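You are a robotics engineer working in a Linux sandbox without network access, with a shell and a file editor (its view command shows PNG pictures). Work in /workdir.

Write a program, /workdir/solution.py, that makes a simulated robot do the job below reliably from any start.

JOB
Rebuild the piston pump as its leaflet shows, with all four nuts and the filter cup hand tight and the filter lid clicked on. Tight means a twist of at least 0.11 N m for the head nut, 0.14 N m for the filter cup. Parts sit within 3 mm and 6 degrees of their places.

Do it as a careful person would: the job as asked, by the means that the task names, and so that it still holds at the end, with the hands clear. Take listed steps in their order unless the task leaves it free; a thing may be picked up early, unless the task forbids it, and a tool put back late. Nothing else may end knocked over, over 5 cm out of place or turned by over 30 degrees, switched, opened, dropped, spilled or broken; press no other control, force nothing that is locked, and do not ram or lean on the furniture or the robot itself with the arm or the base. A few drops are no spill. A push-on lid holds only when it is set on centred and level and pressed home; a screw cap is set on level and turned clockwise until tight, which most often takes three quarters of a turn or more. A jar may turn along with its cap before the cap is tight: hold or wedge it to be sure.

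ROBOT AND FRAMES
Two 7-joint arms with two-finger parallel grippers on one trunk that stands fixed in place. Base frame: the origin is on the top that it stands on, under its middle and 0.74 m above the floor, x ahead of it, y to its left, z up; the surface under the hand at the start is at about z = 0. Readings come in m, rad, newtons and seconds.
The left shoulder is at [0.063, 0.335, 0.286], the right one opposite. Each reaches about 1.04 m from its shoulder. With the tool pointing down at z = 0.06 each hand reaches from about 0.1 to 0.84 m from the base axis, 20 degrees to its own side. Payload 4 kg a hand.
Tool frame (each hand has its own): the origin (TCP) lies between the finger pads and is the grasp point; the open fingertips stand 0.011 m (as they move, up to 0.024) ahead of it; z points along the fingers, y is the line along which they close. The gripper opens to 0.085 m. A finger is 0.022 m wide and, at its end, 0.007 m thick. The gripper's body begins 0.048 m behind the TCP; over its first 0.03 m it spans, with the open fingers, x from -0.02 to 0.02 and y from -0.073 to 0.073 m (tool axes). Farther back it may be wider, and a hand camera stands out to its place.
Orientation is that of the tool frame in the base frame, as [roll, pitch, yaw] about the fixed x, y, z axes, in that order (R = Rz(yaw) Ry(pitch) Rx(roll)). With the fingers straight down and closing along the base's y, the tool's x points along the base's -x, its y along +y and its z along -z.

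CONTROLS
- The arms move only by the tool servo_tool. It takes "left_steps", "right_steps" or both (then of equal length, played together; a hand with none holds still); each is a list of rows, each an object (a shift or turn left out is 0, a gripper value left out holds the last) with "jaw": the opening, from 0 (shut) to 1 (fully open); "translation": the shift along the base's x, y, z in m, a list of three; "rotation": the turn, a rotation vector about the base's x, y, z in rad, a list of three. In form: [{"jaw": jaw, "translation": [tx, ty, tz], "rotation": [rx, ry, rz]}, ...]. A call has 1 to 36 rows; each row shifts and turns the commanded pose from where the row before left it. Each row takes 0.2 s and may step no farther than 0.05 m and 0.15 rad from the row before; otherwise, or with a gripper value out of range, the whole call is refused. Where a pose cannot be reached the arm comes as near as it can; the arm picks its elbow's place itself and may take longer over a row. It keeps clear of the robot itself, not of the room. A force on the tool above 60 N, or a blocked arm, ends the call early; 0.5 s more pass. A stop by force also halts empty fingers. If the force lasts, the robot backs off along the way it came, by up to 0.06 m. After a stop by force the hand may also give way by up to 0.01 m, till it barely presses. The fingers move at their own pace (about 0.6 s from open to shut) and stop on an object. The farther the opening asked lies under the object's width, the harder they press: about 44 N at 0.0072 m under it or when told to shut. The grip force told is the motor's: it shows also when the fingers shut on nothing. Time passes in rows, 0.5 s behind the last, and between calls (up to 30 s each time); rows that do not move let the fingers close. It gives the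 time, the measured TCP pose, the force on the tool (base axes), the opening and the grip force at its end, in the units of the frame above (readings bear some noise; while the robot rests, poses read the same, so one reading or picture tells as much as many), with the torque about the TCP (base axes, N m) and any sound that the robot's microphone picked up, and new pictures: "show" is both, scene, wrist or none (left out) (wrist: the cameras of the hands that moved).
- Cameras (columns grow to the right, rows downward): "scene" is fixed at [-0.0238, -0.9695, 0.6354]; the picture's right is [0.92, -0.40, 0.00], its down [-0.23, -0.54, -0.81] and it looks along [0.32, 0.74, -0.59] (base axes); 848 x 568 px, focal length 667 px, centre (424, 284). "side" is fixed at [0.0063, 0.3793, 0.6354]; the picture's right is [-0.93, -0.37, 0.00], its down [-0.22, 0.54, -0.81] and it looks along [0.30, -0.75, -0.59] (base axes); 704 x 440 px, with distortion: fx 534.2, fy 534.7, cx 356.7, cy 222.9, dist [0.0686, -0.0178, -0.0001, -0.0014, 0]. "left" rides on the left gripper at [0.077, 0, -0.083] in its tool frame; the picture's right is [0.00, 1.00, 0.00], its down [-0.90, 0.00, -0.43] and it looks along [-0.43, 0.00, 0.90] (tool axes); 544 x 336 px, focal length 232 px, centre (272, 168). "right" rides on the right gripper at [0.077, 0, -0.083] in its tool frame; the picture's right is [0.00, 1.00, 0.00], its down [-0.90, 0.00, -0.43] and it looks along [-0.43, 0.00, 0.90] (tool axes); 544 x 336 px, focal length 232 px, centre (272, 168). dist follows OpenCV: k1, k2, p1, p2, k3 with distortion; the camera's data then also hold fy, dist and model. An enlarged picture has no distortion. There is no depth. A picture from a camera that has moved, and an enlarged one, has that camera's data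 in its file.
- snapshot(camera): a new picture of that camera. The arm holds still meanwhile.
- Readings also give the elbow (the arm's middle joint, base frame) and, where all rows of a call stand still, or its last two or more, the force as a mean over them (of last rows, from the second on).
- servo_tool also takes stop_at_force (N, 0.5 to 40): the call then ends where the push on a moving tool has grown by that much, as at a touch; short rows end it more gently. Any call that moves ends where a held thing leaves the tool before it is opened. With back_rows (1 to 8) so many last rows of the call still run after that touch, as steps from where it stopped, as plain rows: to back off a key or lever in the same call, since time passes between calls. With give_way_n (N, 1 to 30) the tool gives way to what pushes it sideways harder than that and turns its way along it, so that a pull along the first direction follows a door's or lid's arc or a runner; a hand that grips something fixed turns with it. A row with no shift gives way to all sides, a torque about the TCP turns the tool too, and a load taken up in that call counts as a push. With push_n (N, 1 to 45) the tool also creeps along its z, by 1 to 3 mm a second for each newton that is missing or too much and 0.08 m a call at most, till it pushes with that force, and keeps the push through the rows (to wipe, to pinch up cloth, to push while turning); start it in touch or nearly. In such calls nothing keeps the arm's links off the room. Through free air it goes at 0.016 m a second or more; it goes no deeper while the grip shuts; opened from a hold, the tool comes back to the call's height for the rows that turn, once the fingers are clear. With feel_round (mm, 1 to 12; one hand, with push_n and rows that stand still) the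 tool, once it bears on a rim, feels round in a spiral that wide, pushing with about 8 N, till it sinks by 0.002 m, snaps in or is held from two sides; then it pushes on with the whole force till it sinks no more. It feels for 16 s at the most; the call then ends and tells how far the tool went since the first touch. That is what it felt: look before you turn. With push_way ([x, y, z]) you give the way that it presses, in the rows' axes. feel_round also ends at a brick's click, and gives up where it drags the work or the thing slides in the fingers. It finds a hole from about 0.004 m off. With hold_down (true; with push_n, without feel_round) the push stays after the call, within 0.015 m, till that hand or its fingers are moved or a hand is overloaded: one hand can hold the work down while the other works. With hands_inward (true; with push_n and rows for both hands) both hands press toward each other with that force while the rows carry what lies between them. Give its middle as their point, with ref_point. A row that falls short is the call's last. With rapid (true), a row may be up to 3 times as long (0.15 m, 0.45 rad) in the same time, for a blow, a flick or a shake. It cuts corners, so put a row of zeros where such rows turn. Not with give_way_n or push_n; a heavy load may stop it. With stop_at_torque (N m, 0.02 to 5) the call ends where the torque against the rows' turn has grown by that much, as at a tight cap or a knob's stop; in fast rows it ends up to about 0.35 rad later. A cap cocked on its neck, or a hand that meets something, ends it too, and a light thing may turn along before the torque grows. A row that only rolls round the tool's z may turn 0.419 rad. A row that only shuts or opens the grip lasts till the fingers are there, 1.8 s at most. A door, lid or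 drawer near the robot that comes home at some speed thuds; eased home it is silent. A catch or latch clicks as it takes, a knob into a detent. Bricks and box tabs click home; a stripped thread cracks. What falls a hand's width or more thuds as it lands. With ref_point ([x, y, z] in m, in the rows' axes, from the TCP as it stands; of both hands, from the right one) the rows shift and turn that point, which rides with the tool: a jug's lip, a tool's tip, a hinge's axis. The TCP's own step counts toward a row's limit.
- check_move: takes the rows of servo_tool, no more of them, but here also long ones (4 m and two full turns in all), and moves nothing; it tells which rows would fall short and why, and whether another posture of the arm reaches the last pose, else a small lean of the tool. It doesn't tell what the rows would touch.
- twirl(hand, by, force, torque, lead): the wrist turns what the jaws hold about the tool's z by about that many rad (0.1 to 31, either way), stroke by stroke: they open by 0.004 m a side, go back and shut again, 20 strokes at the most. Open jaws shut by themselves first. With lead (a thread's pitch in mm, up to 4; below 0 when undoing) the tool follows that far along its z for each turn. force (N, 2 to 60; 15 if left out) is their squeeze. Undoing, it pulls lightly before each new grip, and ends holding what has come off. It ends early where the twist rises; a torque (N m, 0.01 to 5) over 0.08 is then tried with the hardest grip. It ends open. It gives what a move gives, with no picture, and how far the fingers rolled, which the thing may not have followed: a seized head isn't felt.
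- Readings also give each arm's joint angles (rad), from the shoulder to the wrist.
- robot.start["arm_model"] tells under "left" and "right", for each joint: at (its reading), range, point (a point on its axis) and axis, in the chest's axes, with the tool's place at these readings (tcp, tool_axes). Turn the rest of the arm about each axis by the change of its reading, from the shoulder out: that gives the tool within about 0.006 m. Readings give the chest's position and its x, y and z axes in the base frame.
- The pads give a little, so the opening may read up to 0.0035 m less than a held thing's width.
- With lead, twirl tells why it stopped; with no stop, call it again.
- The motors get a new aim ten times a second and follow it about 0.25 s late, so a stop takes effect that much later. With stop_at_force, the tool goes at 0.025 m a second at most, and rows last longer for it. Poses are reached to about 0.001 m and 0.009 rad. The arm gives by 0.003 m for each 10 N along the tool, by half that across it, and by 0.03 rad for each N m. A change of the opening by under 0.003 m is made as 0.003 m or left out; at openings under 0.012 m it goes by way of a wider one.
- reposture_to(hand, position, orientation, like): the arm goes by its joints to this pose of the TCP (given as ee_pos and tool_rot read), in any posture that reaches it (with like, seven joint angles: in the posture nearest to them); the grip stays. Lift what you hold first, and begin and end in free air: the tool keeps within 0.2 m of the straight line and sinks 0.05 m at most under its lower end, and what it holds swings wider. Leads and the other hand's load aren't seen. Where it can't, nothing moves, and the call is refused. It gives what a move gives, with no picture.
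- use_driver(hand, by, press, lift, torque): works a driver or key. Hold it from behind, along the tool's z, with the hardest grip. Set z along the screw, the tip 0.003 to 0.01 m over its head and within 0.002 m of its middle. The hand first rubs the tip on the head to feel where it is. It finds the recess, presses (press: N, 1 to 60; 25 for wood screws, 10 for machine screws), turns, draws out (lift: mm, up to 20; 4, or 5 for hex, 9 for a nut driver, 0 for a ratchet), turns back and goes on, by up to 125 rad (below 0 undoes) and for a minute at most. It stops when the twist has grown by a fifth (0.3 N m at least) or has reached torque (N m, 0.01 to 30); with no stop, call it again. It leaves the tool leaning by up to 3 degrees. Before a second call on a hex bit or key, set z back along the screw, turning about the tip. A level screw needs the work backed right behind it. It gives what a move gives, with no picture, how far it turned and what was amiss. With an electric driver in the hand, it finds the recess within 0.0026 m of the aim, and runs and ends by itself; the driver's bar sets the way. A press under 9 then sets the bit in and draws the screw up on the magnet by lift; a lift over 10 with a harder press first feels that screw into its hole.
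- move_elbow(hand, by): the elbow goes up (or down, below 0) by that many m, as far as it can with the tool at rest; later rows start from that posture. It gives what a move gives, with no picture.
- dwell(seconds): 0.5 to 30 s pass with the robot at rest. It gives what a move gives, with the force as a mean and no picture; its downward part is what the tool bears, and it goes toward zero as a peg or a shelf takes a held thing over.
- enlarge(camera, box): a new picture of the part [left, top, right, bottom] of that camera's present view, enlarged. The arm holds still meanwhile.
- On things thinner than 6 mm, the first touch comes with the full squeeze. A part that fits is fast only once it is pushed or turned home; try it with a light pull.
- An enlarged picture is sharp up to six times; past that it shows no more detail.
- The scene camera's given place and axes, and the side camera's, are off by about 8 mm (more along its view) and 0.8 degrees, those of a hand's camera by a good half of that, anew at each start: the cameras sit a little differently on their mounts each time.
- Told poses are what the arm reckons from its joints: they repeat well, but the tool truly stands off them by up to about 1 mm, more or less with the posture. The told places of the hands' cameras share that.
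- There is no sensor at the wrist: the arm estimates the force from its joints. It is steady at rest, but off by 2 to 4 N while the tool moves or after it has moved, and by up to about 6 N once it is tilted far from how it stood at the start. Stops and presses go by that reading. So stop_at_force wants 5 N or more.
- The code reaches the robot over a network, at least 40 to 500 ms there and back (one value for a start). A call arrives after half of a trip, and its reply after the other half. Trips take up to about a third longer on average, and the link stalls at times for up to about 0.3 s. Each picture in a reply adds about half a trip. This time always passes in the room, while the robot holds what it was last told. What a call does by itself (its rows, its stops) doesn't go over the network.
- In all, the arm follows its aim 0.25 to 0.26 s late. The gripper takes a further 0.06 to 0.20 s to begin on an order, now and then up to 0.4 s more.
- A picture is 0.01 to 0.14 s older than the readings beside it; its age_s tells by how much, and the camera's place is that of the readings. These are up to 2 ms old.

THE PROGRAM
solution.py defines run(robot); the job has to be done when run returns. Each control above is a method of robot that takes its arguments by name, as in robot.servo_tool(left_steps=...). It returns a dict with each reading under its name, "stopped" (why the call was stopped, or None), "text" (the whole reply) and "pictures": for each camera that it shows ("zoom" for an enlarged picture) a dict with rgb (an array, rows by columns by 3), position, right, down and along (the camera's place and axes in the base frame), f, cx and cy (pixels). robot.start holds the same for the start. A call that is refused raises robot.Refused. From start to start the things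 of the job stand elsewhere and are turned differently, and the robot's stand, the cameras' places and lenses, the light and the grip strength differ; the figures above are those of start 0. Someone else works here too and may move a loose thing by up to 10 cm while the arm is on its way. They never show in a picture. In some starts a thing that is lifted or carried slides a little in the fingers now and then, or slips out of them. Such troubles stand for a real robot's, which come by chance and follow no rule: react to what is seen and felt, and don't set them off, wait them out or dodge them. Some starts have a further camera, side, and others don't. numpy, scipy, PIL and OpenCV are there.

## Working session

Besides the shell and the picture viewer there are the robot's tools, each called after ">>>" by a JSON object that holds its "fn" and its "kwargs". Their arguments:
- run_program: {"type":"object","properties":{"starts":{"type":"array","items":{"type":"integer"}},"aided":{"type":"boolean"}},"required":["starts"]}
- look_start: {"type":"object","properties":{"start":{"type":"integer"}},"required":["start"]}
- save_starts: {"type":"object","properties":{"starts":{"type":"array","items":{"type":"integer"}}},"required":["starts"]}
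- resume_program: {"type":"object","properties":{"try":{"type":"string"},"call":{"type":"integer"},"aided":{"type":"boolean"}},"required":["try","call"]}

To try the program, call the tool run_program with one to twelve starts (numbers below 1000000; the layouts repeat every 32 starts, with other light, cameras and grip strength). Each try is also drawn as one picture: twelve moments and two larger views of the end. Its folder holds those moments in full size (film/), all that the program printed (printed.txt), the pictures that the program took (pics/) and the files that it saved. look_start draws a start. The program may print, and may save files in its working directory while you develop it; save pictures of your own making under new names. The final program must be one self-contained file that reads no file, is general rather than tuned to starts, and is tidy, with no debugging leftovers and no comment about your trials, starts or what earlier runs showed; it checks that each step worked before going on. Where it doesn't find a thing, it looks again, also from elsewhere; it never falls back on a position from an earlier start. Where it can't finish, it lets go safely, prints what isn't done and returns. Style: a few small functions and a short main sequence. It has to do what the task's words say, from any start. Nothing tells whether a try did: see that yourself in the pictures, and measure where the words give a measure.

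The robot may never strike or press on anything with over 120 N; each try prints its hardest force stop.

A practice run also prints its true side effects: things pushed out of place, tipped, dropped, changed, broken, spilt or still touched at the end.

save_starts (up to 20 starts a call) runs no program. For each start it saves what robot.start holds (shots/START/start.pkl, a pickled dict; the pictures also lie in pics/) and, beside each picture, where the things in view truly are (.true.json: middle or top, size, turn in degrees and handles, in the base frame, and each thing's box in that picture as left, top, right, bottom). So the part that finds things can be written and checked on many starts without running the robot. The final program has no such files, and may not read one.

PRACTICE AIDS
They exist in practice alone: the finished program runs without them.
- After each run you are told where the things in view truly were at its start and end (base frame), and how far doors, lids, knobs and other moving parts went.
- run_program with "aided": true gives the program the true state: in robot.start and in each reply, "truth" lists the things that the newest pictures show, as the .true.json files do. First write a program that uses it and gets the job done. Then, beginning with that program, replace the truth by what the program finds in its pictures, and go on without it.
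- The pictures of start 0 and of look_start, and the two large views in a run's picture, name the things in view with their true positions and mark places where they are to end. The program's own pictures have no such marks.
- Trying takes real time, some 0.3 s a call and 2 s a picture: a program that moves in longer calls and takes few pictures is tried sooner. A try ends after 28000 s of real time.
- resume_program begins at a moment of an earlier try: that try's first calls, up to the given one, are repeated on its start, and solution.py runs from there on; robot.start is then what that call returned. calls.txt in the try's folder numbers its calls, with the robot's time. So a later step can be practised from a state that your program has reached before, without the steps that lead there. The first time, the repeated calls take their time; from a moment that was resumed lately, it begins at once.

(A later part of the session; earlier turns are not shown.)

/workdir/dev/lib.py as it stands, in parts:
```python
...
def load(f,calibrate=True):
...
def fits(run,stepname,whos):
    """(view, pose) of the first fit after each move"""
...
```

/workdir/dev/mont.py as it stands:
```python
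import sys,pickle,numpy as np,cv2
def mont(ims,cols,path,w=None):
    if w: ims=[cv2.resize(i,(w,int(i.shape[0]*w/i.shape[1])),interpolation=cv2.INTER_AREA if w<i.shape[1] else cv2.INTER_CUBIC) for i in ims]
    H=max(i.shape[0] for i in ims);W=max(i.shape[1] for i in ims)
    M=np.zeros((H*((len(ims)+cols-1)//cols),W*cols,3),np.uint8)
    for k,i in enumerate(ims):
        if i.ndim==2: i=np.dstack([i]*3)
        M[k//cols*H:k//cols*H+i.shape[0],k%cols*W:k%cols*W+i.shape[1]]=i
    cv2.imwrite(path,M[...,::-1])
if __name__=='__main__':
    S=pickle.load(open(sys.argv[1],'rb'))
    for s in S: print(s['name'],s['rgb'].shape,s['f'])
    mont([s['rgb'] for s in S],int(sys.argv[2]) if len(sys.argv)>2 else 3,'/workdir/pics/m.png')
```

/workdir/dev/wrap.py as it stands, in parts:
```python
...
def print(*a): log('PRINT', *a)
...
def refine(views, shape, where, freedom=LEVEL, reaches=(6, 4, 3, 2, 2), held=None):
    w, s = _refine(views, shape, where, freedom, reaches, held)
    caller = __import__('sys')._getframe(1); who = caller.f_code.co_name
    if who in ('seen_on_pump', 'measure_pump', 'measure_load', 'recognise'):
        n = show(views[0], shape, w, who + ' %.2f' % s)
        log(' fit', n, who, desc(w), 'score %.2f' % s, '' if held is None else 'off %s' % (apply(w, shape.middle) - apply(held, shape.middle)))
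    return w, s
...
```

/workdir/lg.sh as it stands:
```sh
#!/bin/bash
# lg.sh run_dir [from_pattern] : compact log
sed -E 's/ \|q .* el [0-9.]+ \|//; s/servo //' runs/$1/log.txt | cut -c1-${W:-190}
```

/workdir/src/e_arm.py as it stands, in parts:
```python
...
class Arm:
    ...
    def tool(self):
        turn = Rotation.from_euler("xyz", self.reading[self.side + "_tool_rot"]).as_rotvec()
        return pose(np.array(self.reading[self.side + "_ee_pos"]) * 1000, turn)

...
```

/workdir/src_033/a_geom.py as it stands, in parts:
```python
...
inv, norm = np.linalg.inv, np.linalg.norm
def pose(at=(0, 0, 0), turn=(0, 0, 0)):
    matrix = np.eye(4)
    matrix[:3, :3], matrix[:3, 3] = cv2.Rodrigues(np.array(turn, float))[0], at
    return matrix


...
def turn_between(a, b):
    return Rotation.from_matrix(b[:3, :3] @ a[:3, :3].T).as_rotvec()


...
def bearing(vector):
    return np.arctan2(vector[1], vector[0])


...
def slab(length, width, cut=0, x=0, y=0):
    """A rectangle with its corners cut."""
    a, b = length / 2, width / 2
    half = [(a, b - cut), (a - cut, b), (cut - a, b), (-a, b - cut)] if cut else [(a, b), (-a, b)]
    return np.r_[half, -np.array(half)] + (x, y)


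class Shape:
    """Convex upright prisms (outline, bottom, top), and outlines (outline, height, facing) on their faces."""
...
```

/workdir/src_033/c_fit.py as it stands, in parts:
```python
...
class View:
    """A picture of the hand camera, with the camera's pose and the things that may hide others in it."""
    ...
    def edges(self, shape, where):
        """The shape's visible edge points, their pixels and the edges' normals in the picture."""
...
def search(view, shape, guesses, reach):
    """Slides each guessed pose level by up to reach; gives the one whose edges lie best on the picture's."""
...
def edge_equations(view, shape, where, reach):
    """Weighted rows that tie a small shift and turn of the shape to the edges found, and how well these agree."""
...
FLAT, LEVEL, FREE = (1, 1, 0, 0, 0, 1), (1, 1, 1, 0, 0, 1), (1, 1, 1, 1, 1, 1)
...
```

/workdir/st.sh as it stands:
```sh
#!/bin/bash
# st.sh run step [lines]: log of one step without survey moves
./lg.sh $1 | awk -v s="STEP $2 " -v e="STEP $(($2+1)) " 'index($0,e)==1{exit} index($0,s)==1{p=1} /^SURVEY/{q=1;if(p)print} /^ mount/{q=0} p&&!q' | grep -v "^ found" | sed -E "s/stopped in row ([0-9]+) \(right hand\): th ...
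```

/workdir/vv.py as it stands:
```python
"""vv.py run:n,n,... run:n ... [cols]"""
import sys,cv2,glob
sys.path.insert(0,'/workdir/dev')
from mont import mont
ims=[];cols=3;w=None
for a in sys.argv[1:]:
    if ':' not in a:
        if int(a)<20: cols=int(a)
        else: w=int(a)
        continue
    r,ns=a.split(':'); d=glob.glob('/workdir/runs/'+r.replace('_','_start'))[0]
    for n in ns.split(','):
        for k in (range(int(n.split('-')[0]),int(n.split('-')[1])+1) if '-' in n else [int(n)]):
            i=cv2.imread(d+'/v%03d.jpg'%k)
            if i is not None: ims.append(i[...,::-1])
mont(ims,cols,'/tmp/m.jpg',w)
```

```bash
cd /workdir && W=170 ./st.sh 033_start102 2 60 | cut -c1-190 | sed -n '8,34p'; W=170 ./st.sh 033_start102 4 90 | cut -c1-170 | sed -n '14,62p' | grep -v "^ #.*sf7 .*w 1[45].. [0-9.]*$"
```

```text
 #159 322.7 2 [418.1 -71.7 34. ] F [0.6, -0.4, 1.3] Mz 0.14 w 56.0 22.1
 #160 324.1 3 [418.1 -72.4 73.5] F [-0.2, 0.5, -2.6] Mz 0.1 w 56.0 21.7
 #162 326.9 8 [ 326.8 -256.4 174.5] F [-0.1, 0.7, -1.9] Mz 0.15 w 56.0 22.0
 fit 46 measure_load [ 326.73 -250.84 151.75] yaw 89.7 tilt [ 0.24 -0.01] score 0.33 off [-0.18 -0.91 1.17]
 fit 47 measure_load [ 326.91 -250.3 150.86] yaw 89.8 tilt [0.23 0.08] score 0.23 off [-0.01 -0.36 0.28]
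PRINT Trouble: the valve plate was not recognised in the fingers.
 #165 328.8 1 [ 329.7 -255.9 173.3] F [-0.6, 0.2, -2.0] Mz 0.18 w 56.0 22.2
 fit 48 measure_load [ 329.16 -250.59 150.84] yaw 90.3 tilt [0.23 0.04] score 0.32 off [-0.14 -0.79 1.19]
 fit 49 measure_load [ 329.25 -250.12 149.92] yaw 90.2 tilt [0.2 0.08] score 0.20 off [-0.05 -0.31 0.27]
PRINT Trouble: the valve plate was not recognised in the fingers.
 fit 50 measure_load [ 329.18 -250.69 151.04] yaw 90.3 tilt [ 0.21 -0.02] score 0.33 off [-0.14 -0.89 1.28]
 fit 51 measure_load [ 329.26 -250.17 150.06] yaw 90.3 tilt [0.18 0.08] score 0.23 off [-0.06 -0.36 0.31]
 #169 333.3 6 [168.1 -66.2 174.6] F [0.4, -1.0, -1.2] Mz 0.05 w 56.0 21.5
 #170 339.2 3 sf14 [169.7 -67.3 48.2] F [0.1, -0.9, -0.1] Mz 0.12 w 56.0 21.9
 fit 52 measure_load [169.29 -61.88 24.82] yaw 89.6 tilt [ 0.23 -0.33] score 0.29 off [-0.18 -0.77 1.04]
 fit 53 measure_load [169.45 -61.35 23.97] yaw 89.5 tilt [ 0.2 -0.33] score 0.21 off [-0.03 -0.24 0.2 ]
 #172 343.5 14 sf9 [170.4 -66.9 22. ] F [0.4, -1.5, 3.1] Mz 0.17 w 56.0 21.6
 #173 345.0 2 [169.8 -66.8 21. ] F [0.9, -1.3, 2.7] Mz 0.25 w 65.5 0.0
 #174 347.2 7 [170.3 -66.4 81.6] F [-0.5, 0.3, 0.0] Mz 0.3 w 65.5 0.2
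SURVEY
 mount [-4.24 8.11 1.31] [-4.79 -3.84 -7.72] pump [ 329.49 -203.62 -0. ] yaw 89.9 tilt [0. 0.]
 #201 414.7 21 [170.4 -63.8 162.3] F [0.1, 0.0, 1.8] Mz -0.02 w 68.3 0.1
 #202 419.5 2 sf14 [170.9 -63.8 80.9] F [0.9, -0.7, 1.8] Mz 0.25 w 68.3 0.1
 fit hover valve plate [170.33 -64.25 0. ] yaw 89.4 tilt [0. 0.] moved [-0.51 -0.28 0. ] score 0.83 SIDE 0 []
 fit 54 recognise [170.34 -64.35 -0.27] yaw 89.4 tilt [0. 0.] score 0.84 
 #205 421.7 2 [170.5 -66.6 47.7] F [0.6, -0.8, 1.4] Mz 0.11 w 68.3 0.0
 #206 423.8 6 sf8 [170.7 -67.2 21.9] F [-1.3, 0.3, 2.4] Mz 0.19 w 68.3 0.2
 #294 541.3 2 [ 329.9 -214.1 177.6] F [-1.3, 1.2, 1.0] Mz 0.11 w 14.8 22.0
 #295 543.9 2 sf10 [ 329.5 -213.9 134.3] F [-0.4, -0.1, 2.3] Mz 0.18 w 14.8 21.8
 fit 92 measure_load [ 329.64 -215.6 105.69] yaw 90.0 tilt [ 0.08 -0.46] score 0.59 off [0.23 0.76 3.22]
 #297 546.6 9 sf7 [ 329.8 -213.8 132.9] F [-0.6, 0.1, 2.4] Mz 0.21 w 14.8 21.7 STOP7 force
 fit 93 measure_load [ 330.11 -215.56 104.19] yaw 90.1 tilt [-0.15 -1.13] score 0.60 off [0.41 0.79 3.4 ]
 #299 548.1 1 [ 329.5 -214.3 137.8] F [-0.6, -0.1, -1.4] Mz 0.17 w 14.8 21.4
 fit 94 measure_load [ 330.07 -216.18 109.44] yaw 90.0 tilt [ 0.05 -1.22] score 0.60 off [0.4 0.73 3.52]
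 #301 549.7 1 [ 329.1 -212.7 138.9] F [-0.3, -0.2, -1.1] Mz 0.08 w 14.8 21.5
 fit 95 measure_load [ 329.08 -215.29 110.24] yaw 90.1 tilt [ 0.42 -0.3 ] score 0.61 off [0.45 0.75 3.56]
 #303 551.3 1 [ 329.3 -214. 138.4] F [-0.7, 0.5, -0.2] Mz 0.04 w 14.8 21.8
 fit 96 measure_load [ 330.05 -216.19 109.89] yaw 90.1 tilt [ 0.04 -0.06] score 0.59 off [0.37 0.77 3.53]
 #305 552.8 1 [ 329.6 -213.7 138.4] F [-0.6, 0.4, -0.2] Mz 0.06 w 14.8 22.2
 fit 97 measure_load [ 330.1 -216.21 109.92] yaw 90.1 tilt [-0.14 -0.06] score 0.61 off [0.43 0.76 3.57]
 #307 554.4 1 [ 328.6 -213.6 138.4] F [0.0, 0.4, 0.1] Mz 0.05 w 14.8 22.0
 #308 557.1 9 sf7 [ 328.4 -213.2 133. ] F [-0.7, -0.5, 2.3] Mz 0.16 w 14.8 21.8 STOP9 force
 fit 98 measure_load [ 328.89 -215.57 104.29] yaw 90.1 tilt [0.15 0.13] score 0.61 off [0.35 0.77 3.48]
 #310 558.7 1 [ 329.3 -213.7 138.2] F [-1.7, 0.1, -0.7] Mz 0.16 w 14.8 21.9
 fit 99 measure_load [ 329.49 -215.88 109.35] yaw 90.1 tilt [-0.05 -0.22] score 0.61 off [0.42 0.76 3.6 ]
 #312 561.9 9 sf7 [ 328.3 -213.3 133.1] F [-0.7, -1.5, 2.5] Mz 0.23 w 14.8 21.9 STOP9 force
 fit 100 measure_load [ 328.65 -215.85 104.33] yaw 90.1 tilt [0.23 0. ] score 0.61 off [0.35 0.77 3.51]
 #314 563.4 1 [ 329.3 -213.7 138.2] F [-0.4, -0.5, -0.6] Mz 0.08 w 14.8 21.5
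 fit 101 measure_load [ 329.65 -216.22 109.52] yaw 90.1 tilt [-0.02 0.01] score 0.61 off [0.4 0.74 3.56]
 #316 566.5 9 sf7 [ 328.6 -213.1 133.1] F [0.1, -1.8, 2.5] Mz 0.23 w 14.8 22.1 STOP9 force
 fit 102 measure_load [ 328.98 -215.47 104.56] yaw 90.1 tilt [0.11 0.05] score 0.61 off [0.39 0.75 3.54]
 #318 568.1 1 [ 328.8 -213.3 137.9] F [-0.8, -0.8, 0.1] Mz 0.08 w 14.8 21.6
 fit 103 measure_load [ 328.84 -215.51 109.36] yaw 90.1 tilt [-0.18 -0.27] score 0.61 off [0.45 0.75 3.63]
 #320 569.7 1 [ 329.7 -213.2 138.9] F [-1.2, -0.8, -0.2] Mz 0.01 w 14.8 21.6
 fit 104 measure_load [ 329.58 -216.17 110.42] yaw 90.0 tilt [0.18 0.62] score 0.60 off [0.4 0.77 3.54]
 #322 573.1 9 sf7 [ 329.1 -213.7 133.1] F [-0.9, -0.7, 2.2] Mz 0.09 w 14.8 21.9 STOP9 force
 fit 105 measure_load [ 329.37 -216.44 104.49] yaw 90.1 tilt [0.25 0.53] score 0.61 off [0.41 0.78 3.51]
 #324 574.6 1 [ 329.4 -213.7 137.8] F [-0.6, -0.6, -0.4] Mz 0.05 w 14.8 21.8
 fit 106 measure_load [ 330.01 -216.07 109.48] yaw 90.1 tilt [0.26 0.37] score 0.61 off [0.4 0.78 3.56]
 #326 576.2 1 [ 329. -213.7 138.7] F [-0.4, -0.2, -1.2] Mz 0.01 w 14.8 21.6
 fit 107 measure_load [ 329.59 -216.25 110.06] yaw 90.0 tilt [0.18 0.06] score 0.60 off [0.35 0.75 3.53]
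PRINT Trouble: the disc valve does not go into its place.
 fit 108 measure_load [ 329.83 -216.12 110.12] yaw 90.0 tilt [-0.17 -0.2 ] score 0.61 off [0.44 0.76 3.59]
 #330 580.9 9 [ 449.3 -463.3 177.9] F [-1.2, 0.7, 1.1] Mz 0.12 w 14.8 21.7
 #331 587.5 3 sf14 [ 450.5 -462.9 52.7] F [-1.2, -0.6, 1.3] Mz 0.09 w 14.8 22.2
 fit 109 measure_load [ 450.47 -465.69 24.03] yaw 90.0 tilt [0.48 0.84] score 0.52 off [0.34 0.78 3.43]
 fit 110 measure_load [ 450.47 -465.76 23.49] yaw 90.0 tilt [0.29 2.39] score 0.51 off [0.31 0.91 2.88]
 #333 591.9 14 sf9 [ 450.4 -462.9 31.2] F [-0.7, -1.2, 3.1] Mz 0.1 w 14.8 21.3 STOP14 force
 #334 593.3 2 [ 450.4 -462.9 31.1] F [-0.5, -1.2, 2.6] Mz 0.11 w 24.1 0.2
 #335 595.5 7 [ 450.1 -462.7 90.9] F [0.1, -1.4, -0.7] Mz 0.21 w 24.1 0.0
 #337 598.7 3 [ 450. -464.5 173.5] F [-0.1, -0.4, 1.2] Mz -0.02 w 26.9 0.1
 #338 602.7 2 sf14 [ 450.1 -464.9 93.7] F [-0.2, 0.8, 3.0] Mz 0.26 w 26.9 0.0
 fit hover disc valve [ 450.23 -462.92 0. ] yaw 91.5 tilt [0. 0.] moved [-0.47 1.37 -3.64] score 0.80 SIDE 0 ['0.80', '0.37', '0.66']
 fit 111 recognise [ 450.21 -462.38 -1.24] yaw 92.7 tilt [0. 0.] score 0.85 
 #341 606.2 2 [ 450.9 -461.7 56.3] F [0.1, -0.1, 1.2] Mz 0.22 w 26.9 0.1
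 #342 608.2 6 sf8 [ 450.8 -461.7 30.8] F [0.0, 0.1, 2.5] Mz 0.24 w 26.9 0.1
```

```bash
cd /workdir && W=170 ./st.sh 033_start102 4 13 | cut -c1-170;  W=170 ./st.sh 033_start102 3 22 | grep "fit" | cut -c1-170; grep -h "fit.*measure_load" runs/033_*/log.txt | grep -o "off.*" | tr -d '[]' | awk '{printf "%d ", ($4>0?int($4+0.5):-int(-$4+0.5))}' | tr ' ' '\n' | sort -n | uniq -c | tr '\n' ' '; python vv.py 033_102:46,88-93 4 400
```

```text
STEP 4 disc valve call 280 real 682
 #282 518.5 4 [ 456.6 -163.1 173.3] F [-2.2, -0.9, 1.7] Mz 0.22 w 26.9 0.2
 #283 522.8 2 sf14 [ 455.9 -163.1 90. ] F [0.4, 0.1, 2.6] Mz 0.2 w 26.9 0.0
 fit hover disc valve [ 456.38 -162.73 0. ] yaw 7.6 tilt [0. 0.] moved [-0.07 0.05 0. ] score 0.70 SIDE 0 ['0.70', '0.34', '0.57']
 fit 88 recognise [ 456.45 -163.24 -1.21] yaw 9.3 tilt [0. 0.] score 0.73 
 #286 526.5 2 [ 456.9 -165.7 56. ] F [-0.6, 0.4, 1.6] Mz 0.19 w 26.9 0.1
 #287 528.5 6 sf8 [ 456.9 -165.7 30.8] F [0.6, 0.2, 3.0] Mz 0.21 w 26.9 0.2
 #288 529.9 2 [ 456.8 -165.7 30.9] F [0.7, 0.2, 3.4] Mz 0.22 w 14.8 22.0
 #289 532.1 3 [ 456. -165.5 70.7] F [-0.1, 0.0, -0.7] Mz 0.02 w 14.8 21.8
 #291 538.7 27 [ 330.7 -162.2 181.8] F [1.0, -1.6, 2.6] Mz 0.14 w 14.8 21.5
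 fit 89 measure_load [ 330.98 -165.73 153.15] yaw 89.9 tilt [0.14 3.47] score 0.52 off [0.3 0.98 3. ]
 fit 90 measure_load [ 330.95 -165.86 152.84] yaw 89.9 tilt [0.17 4.71] score 0.49 off [0.27 1. 2.68]
 fit 91 measure_pump [ 329.67 -204.42 0. ] yaw 90.0 tilt [0. 0.] score 0.53 
 fit hover disc valve [ 249.43 -149.99 0. ] yaw 10.6 tilt [0. 0.] moved [-0.34 -0.06 0. ] score 0.70 SIDE 0 ['0.70', '0.33', '0.60']
 fit 64 recognise [ 249.92 -150.32 -1.4 ] yaw 10.3 tilt [0. 0.] score 0.75 
 fit 65 measure_load [ 330.8 -239.94 151.37] yaw -90.0 tilt [-0.14 -3.23] score 0.56 off [-0.29 -1.02 2.77]
 fit 66 measure_pump [ 329.61 -204.4 -0. ] yaw 90.0 tilt [0. 0.] score 0.61 
 fit 67 measure_load [ 329.41 -193.69 106.17] yaw -90.1 tilt [-0.3 -0.13] score 0.62 off [-0.24 -0.82 3. ]
 fit 68 measure_load [ 329.82 -192.59 106.49] yaw -89.6 tilt [-0.12 0.55] score 0.61 off [-0.19 -0.8 3.06]
 fit 69 measure_load [ 329.61 -193.57 106.64] yaw -90.1 tilt [0.12 0.01] score 0.60 off [-0.16 -0.77 3.16]
 fit 70 measure_load [ 329.92 -192.19 105.53] yaw -90.1 tilt [-0.27 0.22] score 0.62 off [-0.06 -0.73 3.32]
      1 -3       1 -2      17 -1     561 0     130 1      15 2      26 3      16 4 
```

View /tmp/m.jpg

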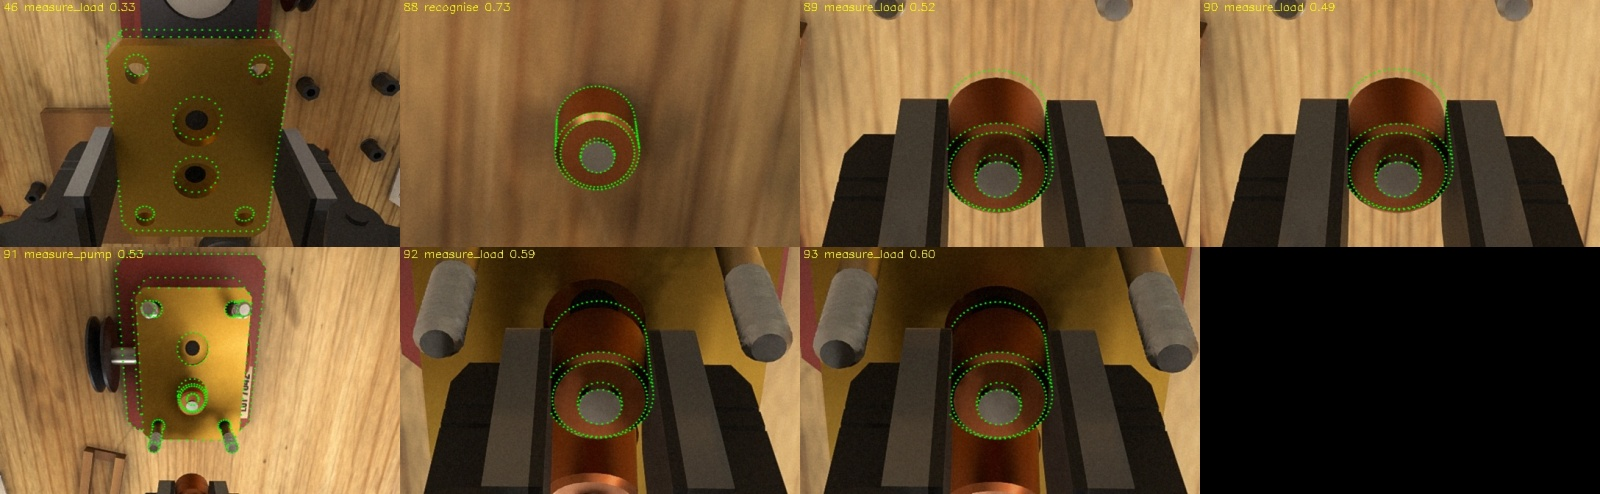

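```bash
cd /workdir/dev && cat > a.py <<'E'
from lib import *
ims=[]
def pads(w,t=6.9,p=1.3,h=11,tip=23.9):
    return Shape([(slab(2*h,t,y=s*(w+t)/2),tip-37,tip) for s in (1,-1)]+[(slab(2*h+.01,p,y=s*(w+p)/2),tip-37,tip+.01) for s in (1,-1)])
for d in sorted(glob.glob('/workdir/runs/033_*')):
    run=d.split('/')[-1]
    try: F=fits(run,'disc valve',['measure_load'])
    except Exception as e: print(run,e); continue
    if not F: continue
    v=F[0][0]; v.screens=[]; sh=pads(14.9)
    # shift in the plane x=11 only
    best=None
    for dz in (-3,-1.5,0,1.5,3):
      for dy in (-1,0,1):
        w=v.tool@pose((0,dy,dz))
        for reach in (12,8,5,3,3):
            pts,sl,shf,ag=edge_equations(v,sh,w,reach); A=sl@v.tool[:3,1:3]
            w=w@pose((0,*np.linalg.lstsq(A,shf,rcond=None)[0]))
        if best is None or ag>best[0]: best=ag,w
    ag,w=best; print(run,(inv(v.tool)@w)[:3,3],'%.2f'%ag,'mount',(inv(v.told)@v.camera)[:3,3],turn_between(np.eye(4),inv(v.told)@v.camera)*1e3)
    im=v.rgb.astype(np.uint8)
    for q in v.edges(sh,w)[1]: cv2.circle(im,tuple((q*16).astype(int).tolist()),14,(0,255,0),-1,cv2.LINE_AA,4)
    ims.append(im)
mont(ims[:3],3,'/tmp/m.jpg')
E
python a.py
```

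```text
033_start100 [ 0.    1.   -3.42] 0.45 mount [-2.93  2.34  0.29] [ 5.91  1.3  -2.6 ]
033_start102 [ 0.    0.32 -2.26] 0.47 mount [-4.24  8.11  1.31] [-4.79 -3.84 -7.72]
033_start103 [-0.   -0.99 -3.63] 0.47 mount [-1.93  0.09  2.97] [ 0.86  7.65 -3.56]
033_start104 [ 0.    0.36 -3.23] 0.46 mount [-0.1  -0.11 -1.68] [-5.07  3.47  0.06]
033_start105 [ 0.   -0.86 -3.15] 0.43 mount [-2.64  0.22  6.62] [1.05 4.6  0.88]
033_start107 [-0.   -0.85 -2.8 ] 0.42 mount [-1.67 -3.46  3.53] [-5.34  6.5   7.99]
033_start85 [ 0.    0.5  -2.97] 0.37 mount [1.29 5.5  9.91] [-3.11  4.5   3.67]
033_start91 [ 0.    0.88 -3.67] 0.50 mount [-0.03  3.87  8.53] [ -3.86   0.5  -10.92]
033_start97 [ 0.    0.73 -2.6 ] 0.48 mount [-3.64  3.41 -4.77] [ 6.9  -8.08 -8.04]
033_start99 [-0.   -0.42 -3.25] 0.40 mount [ 6.59  2.62 -1.45] [ 4.43 -5.48  1.82]
```

View /tmp/m.jpg

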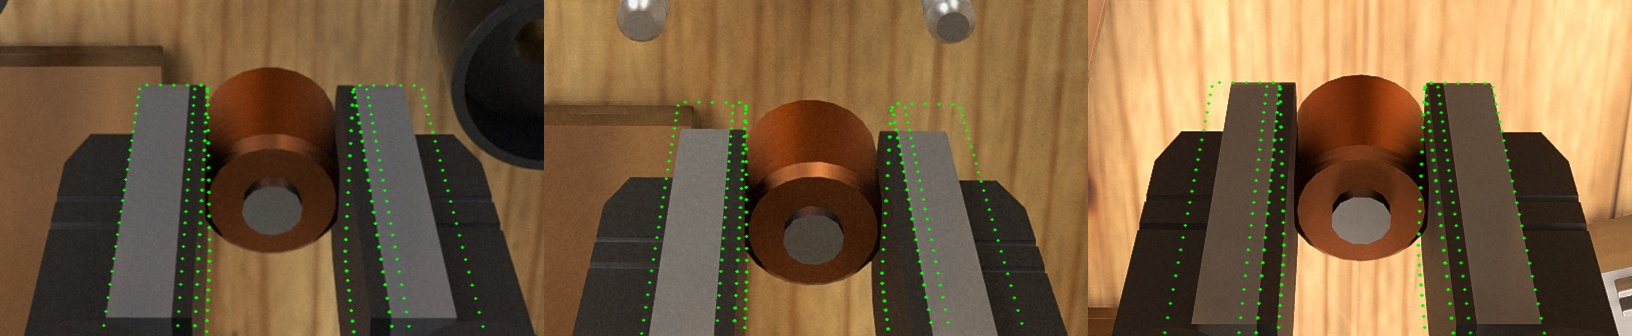

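```bash
cd /workdir/dev && cat > a.py <<'E'
from lib import *
from scipy.optimize import minimize
VS={}
for d in sorted(glob.glob('/workdir/runs/033_*')):
    run=d.split('/')[-1]
    try: F=fits(run,'disc valve',['measure_load'])
    except Exception as e: continue
    if F: F[0][0].screens=[]; VS[run]=F[0][0]
pickle.dump({k:(v.rgb,v.focal,v.centre,v.camera,v.tool) for k,v in VS.items()},open('/tmp/fv.pkl','wb'))
v=VS['033_start100']
def plane(px,h):
    cam=inv(v.tool)@v.camera; r=cam[:3,:3]@np.r_[(np.array(px)-v.centre)/v.focal,1]; return cam[:3,3]+r*(h-cam[0,3])/r[0]
for h in (7,8,9,11): print(h,[plane(p,h)[1:] for p in [(140,86),(190,86),(207,86),(337,86),(356,86),(405,86),(106,317),(172,317),(388,317),(456,317)]])
cv2.imwrite('/tmp/m.jpg',cv2.resize(np.clip(v.rgb[...,::-1]*1.5,0,255).astype(np.uint8),None,fx=2,fy=2,interpolation=cv2.INTER_CUBIC))
E
python a.py
```

```text
7 [array([-13.95,  26.7 ]), array([-8.53, 26.73]), array([-6.68, 26.74]), array([ 7.42, 26.8 ]), array([ 9.48, 26.81]), array([14.8 , 26.84]), array([-13.89,  -8.92]), array([-8.53, -8.9 ]), array([ 9.01, -8.85]), array([14.54, -8.83])]
8 [array([-13.78,  25.07]), array([-8.44, 25.1 ]), array([-6.63, 25.11]), array([ 7.27, 25.17]), array([ 9.3 , 25.18]), array([14.54, 25.21]), array([-13.73, -10.02]), array([ -8.45, -10.01]), array([ 8.83, -9.95]), array([14.28, -9.94])]
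9 [array([-13.62,  23.45]), array([-8.36, 23.47]), array([-6.57, 23.48]), array([ 7.11, 23.54]), array([ 9.11, 23.55]), array([14.28, 23.58]), array([-13.56, -11.12]), array([ -8.37, -11.11]), array([  8.66, -11.05]), array([ 14.02, -11.04])]
11 [array([-13.29,  20.19]), array([-8.2 , 20.21]), array([-6.46, 20.22]), array([ 6.81, 20.28]), array([ 8.75, 20.29]), array([13.75, 20.31]), array([-13.24, -13.33]), array([ -8.2 , -13.31]), array([  8.3 , -13.26]), array([ 13.5 , -13.24])]
```

View /tmp/m.jpg

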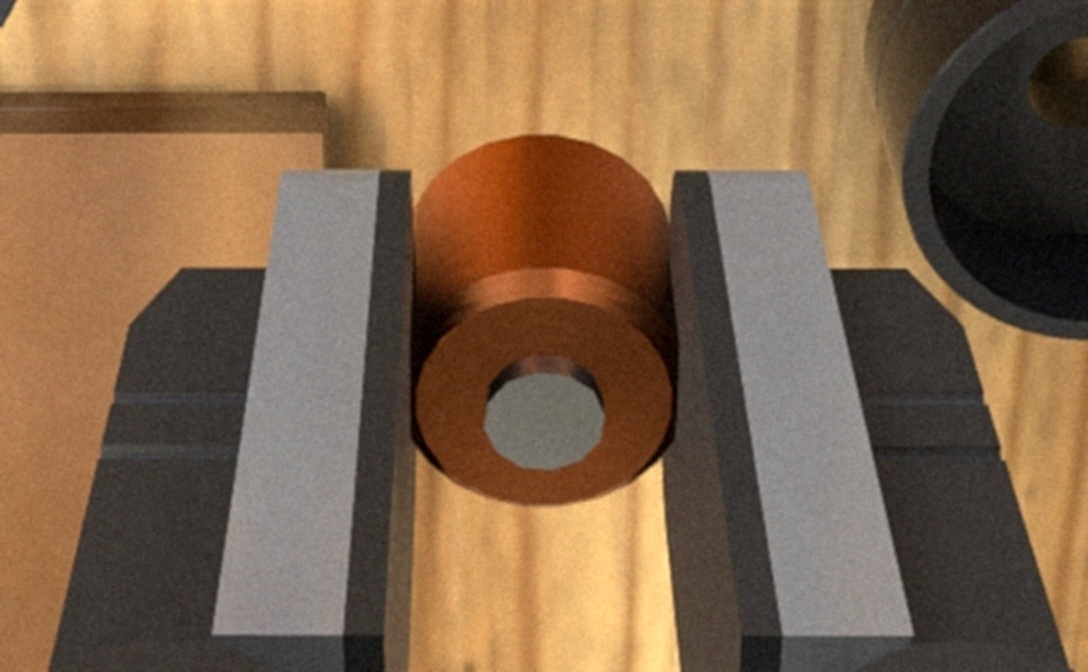

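```bash
cd /workdir/dev && cat > a.py <<'E'
from lib import *
def sides(w): return Shape([(slab(0.2,5.25,x=9,y=s*(w/2+3.87)),-11.1,23.5) for s in (1,-1)])
R=[]
for k,(rgb,f,c,cam,tool) in pickle.load(open('/tmp/fv.pkl','rb')).items():
    v=View.__new__(View); v.rgb,v.focal,v.centre,v.camera,v.screens,v.ridge_maps=rgb,f,c,cam,[],{}
    sh=sides(14.8); w=search(v,sh,[tool],6); w,ag=refine([v],sh,w,(1,1,1,0,0,1),(8,6,4,3,2,2))
    o=(inv(tool)@w); R.append(o[:3,3]); w2,ag2=refine([v],sh,search(v,sh,[tool],6),FLAT,(8,6,4,3,2,2))
    print(k,o[:3,3],'%.1f mrad'%(bearing(o[:,0])*1e3),'%.2f'%ag,(inv(tool)@w2)[:3,3],'%.2f'%ag2)
print(np.median(R,0))
E
python a.py
```

```text
033_start100 [-0.1   0.23  0.18] -0.9 mrad 0.91 [-0.02  0.21  0.  ] 0.91
033_start102 [-1.56 -0.19 -1.37] 2.7 mrad 0.91 [-1.75  0.08  0.01] 0.85
033_start103 [-0.09 -0.01 -0.17] -0.2 mrad 0.89 [-0.22 -0.    0.  ] 0.88
033_start104 [-0.69 -0.43  0.94] -4.4 mrad 0.91 [-0.15 -0.39  0.  ] 0.79
033_start105 [ 0.26  0.1  -0.2 ] 1.0 mrad 0.88 [ 0.12  0.1  -0.  ] 0.87
033_start107 [ 0.3   0.13 -0.01] 1.6 mrad 0.92 [ 0.34  0.13 -0.08] 0.92
033_start85 [ 0.43 -0.62 -0.01] 5.5 mrad 0.91 [ 0.42 -0.62  0.  ] 0.91
033_start91 [-0.09  0.04 -0.2 ] -0.5 mrad 0.91 [-0.19  0.03  0.  ] 0.89
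033_start97 [-0.85  0.09  2.06] -0.1 mrad 0.93 [-0.15 -0.47  0.  ] 0.77
033_start99 [0.15 0.   0.06] -2.6 mrad 0.88 [0.18 0.01 0.  ] 0.88
[-0.09  0.02 -0.01]
```

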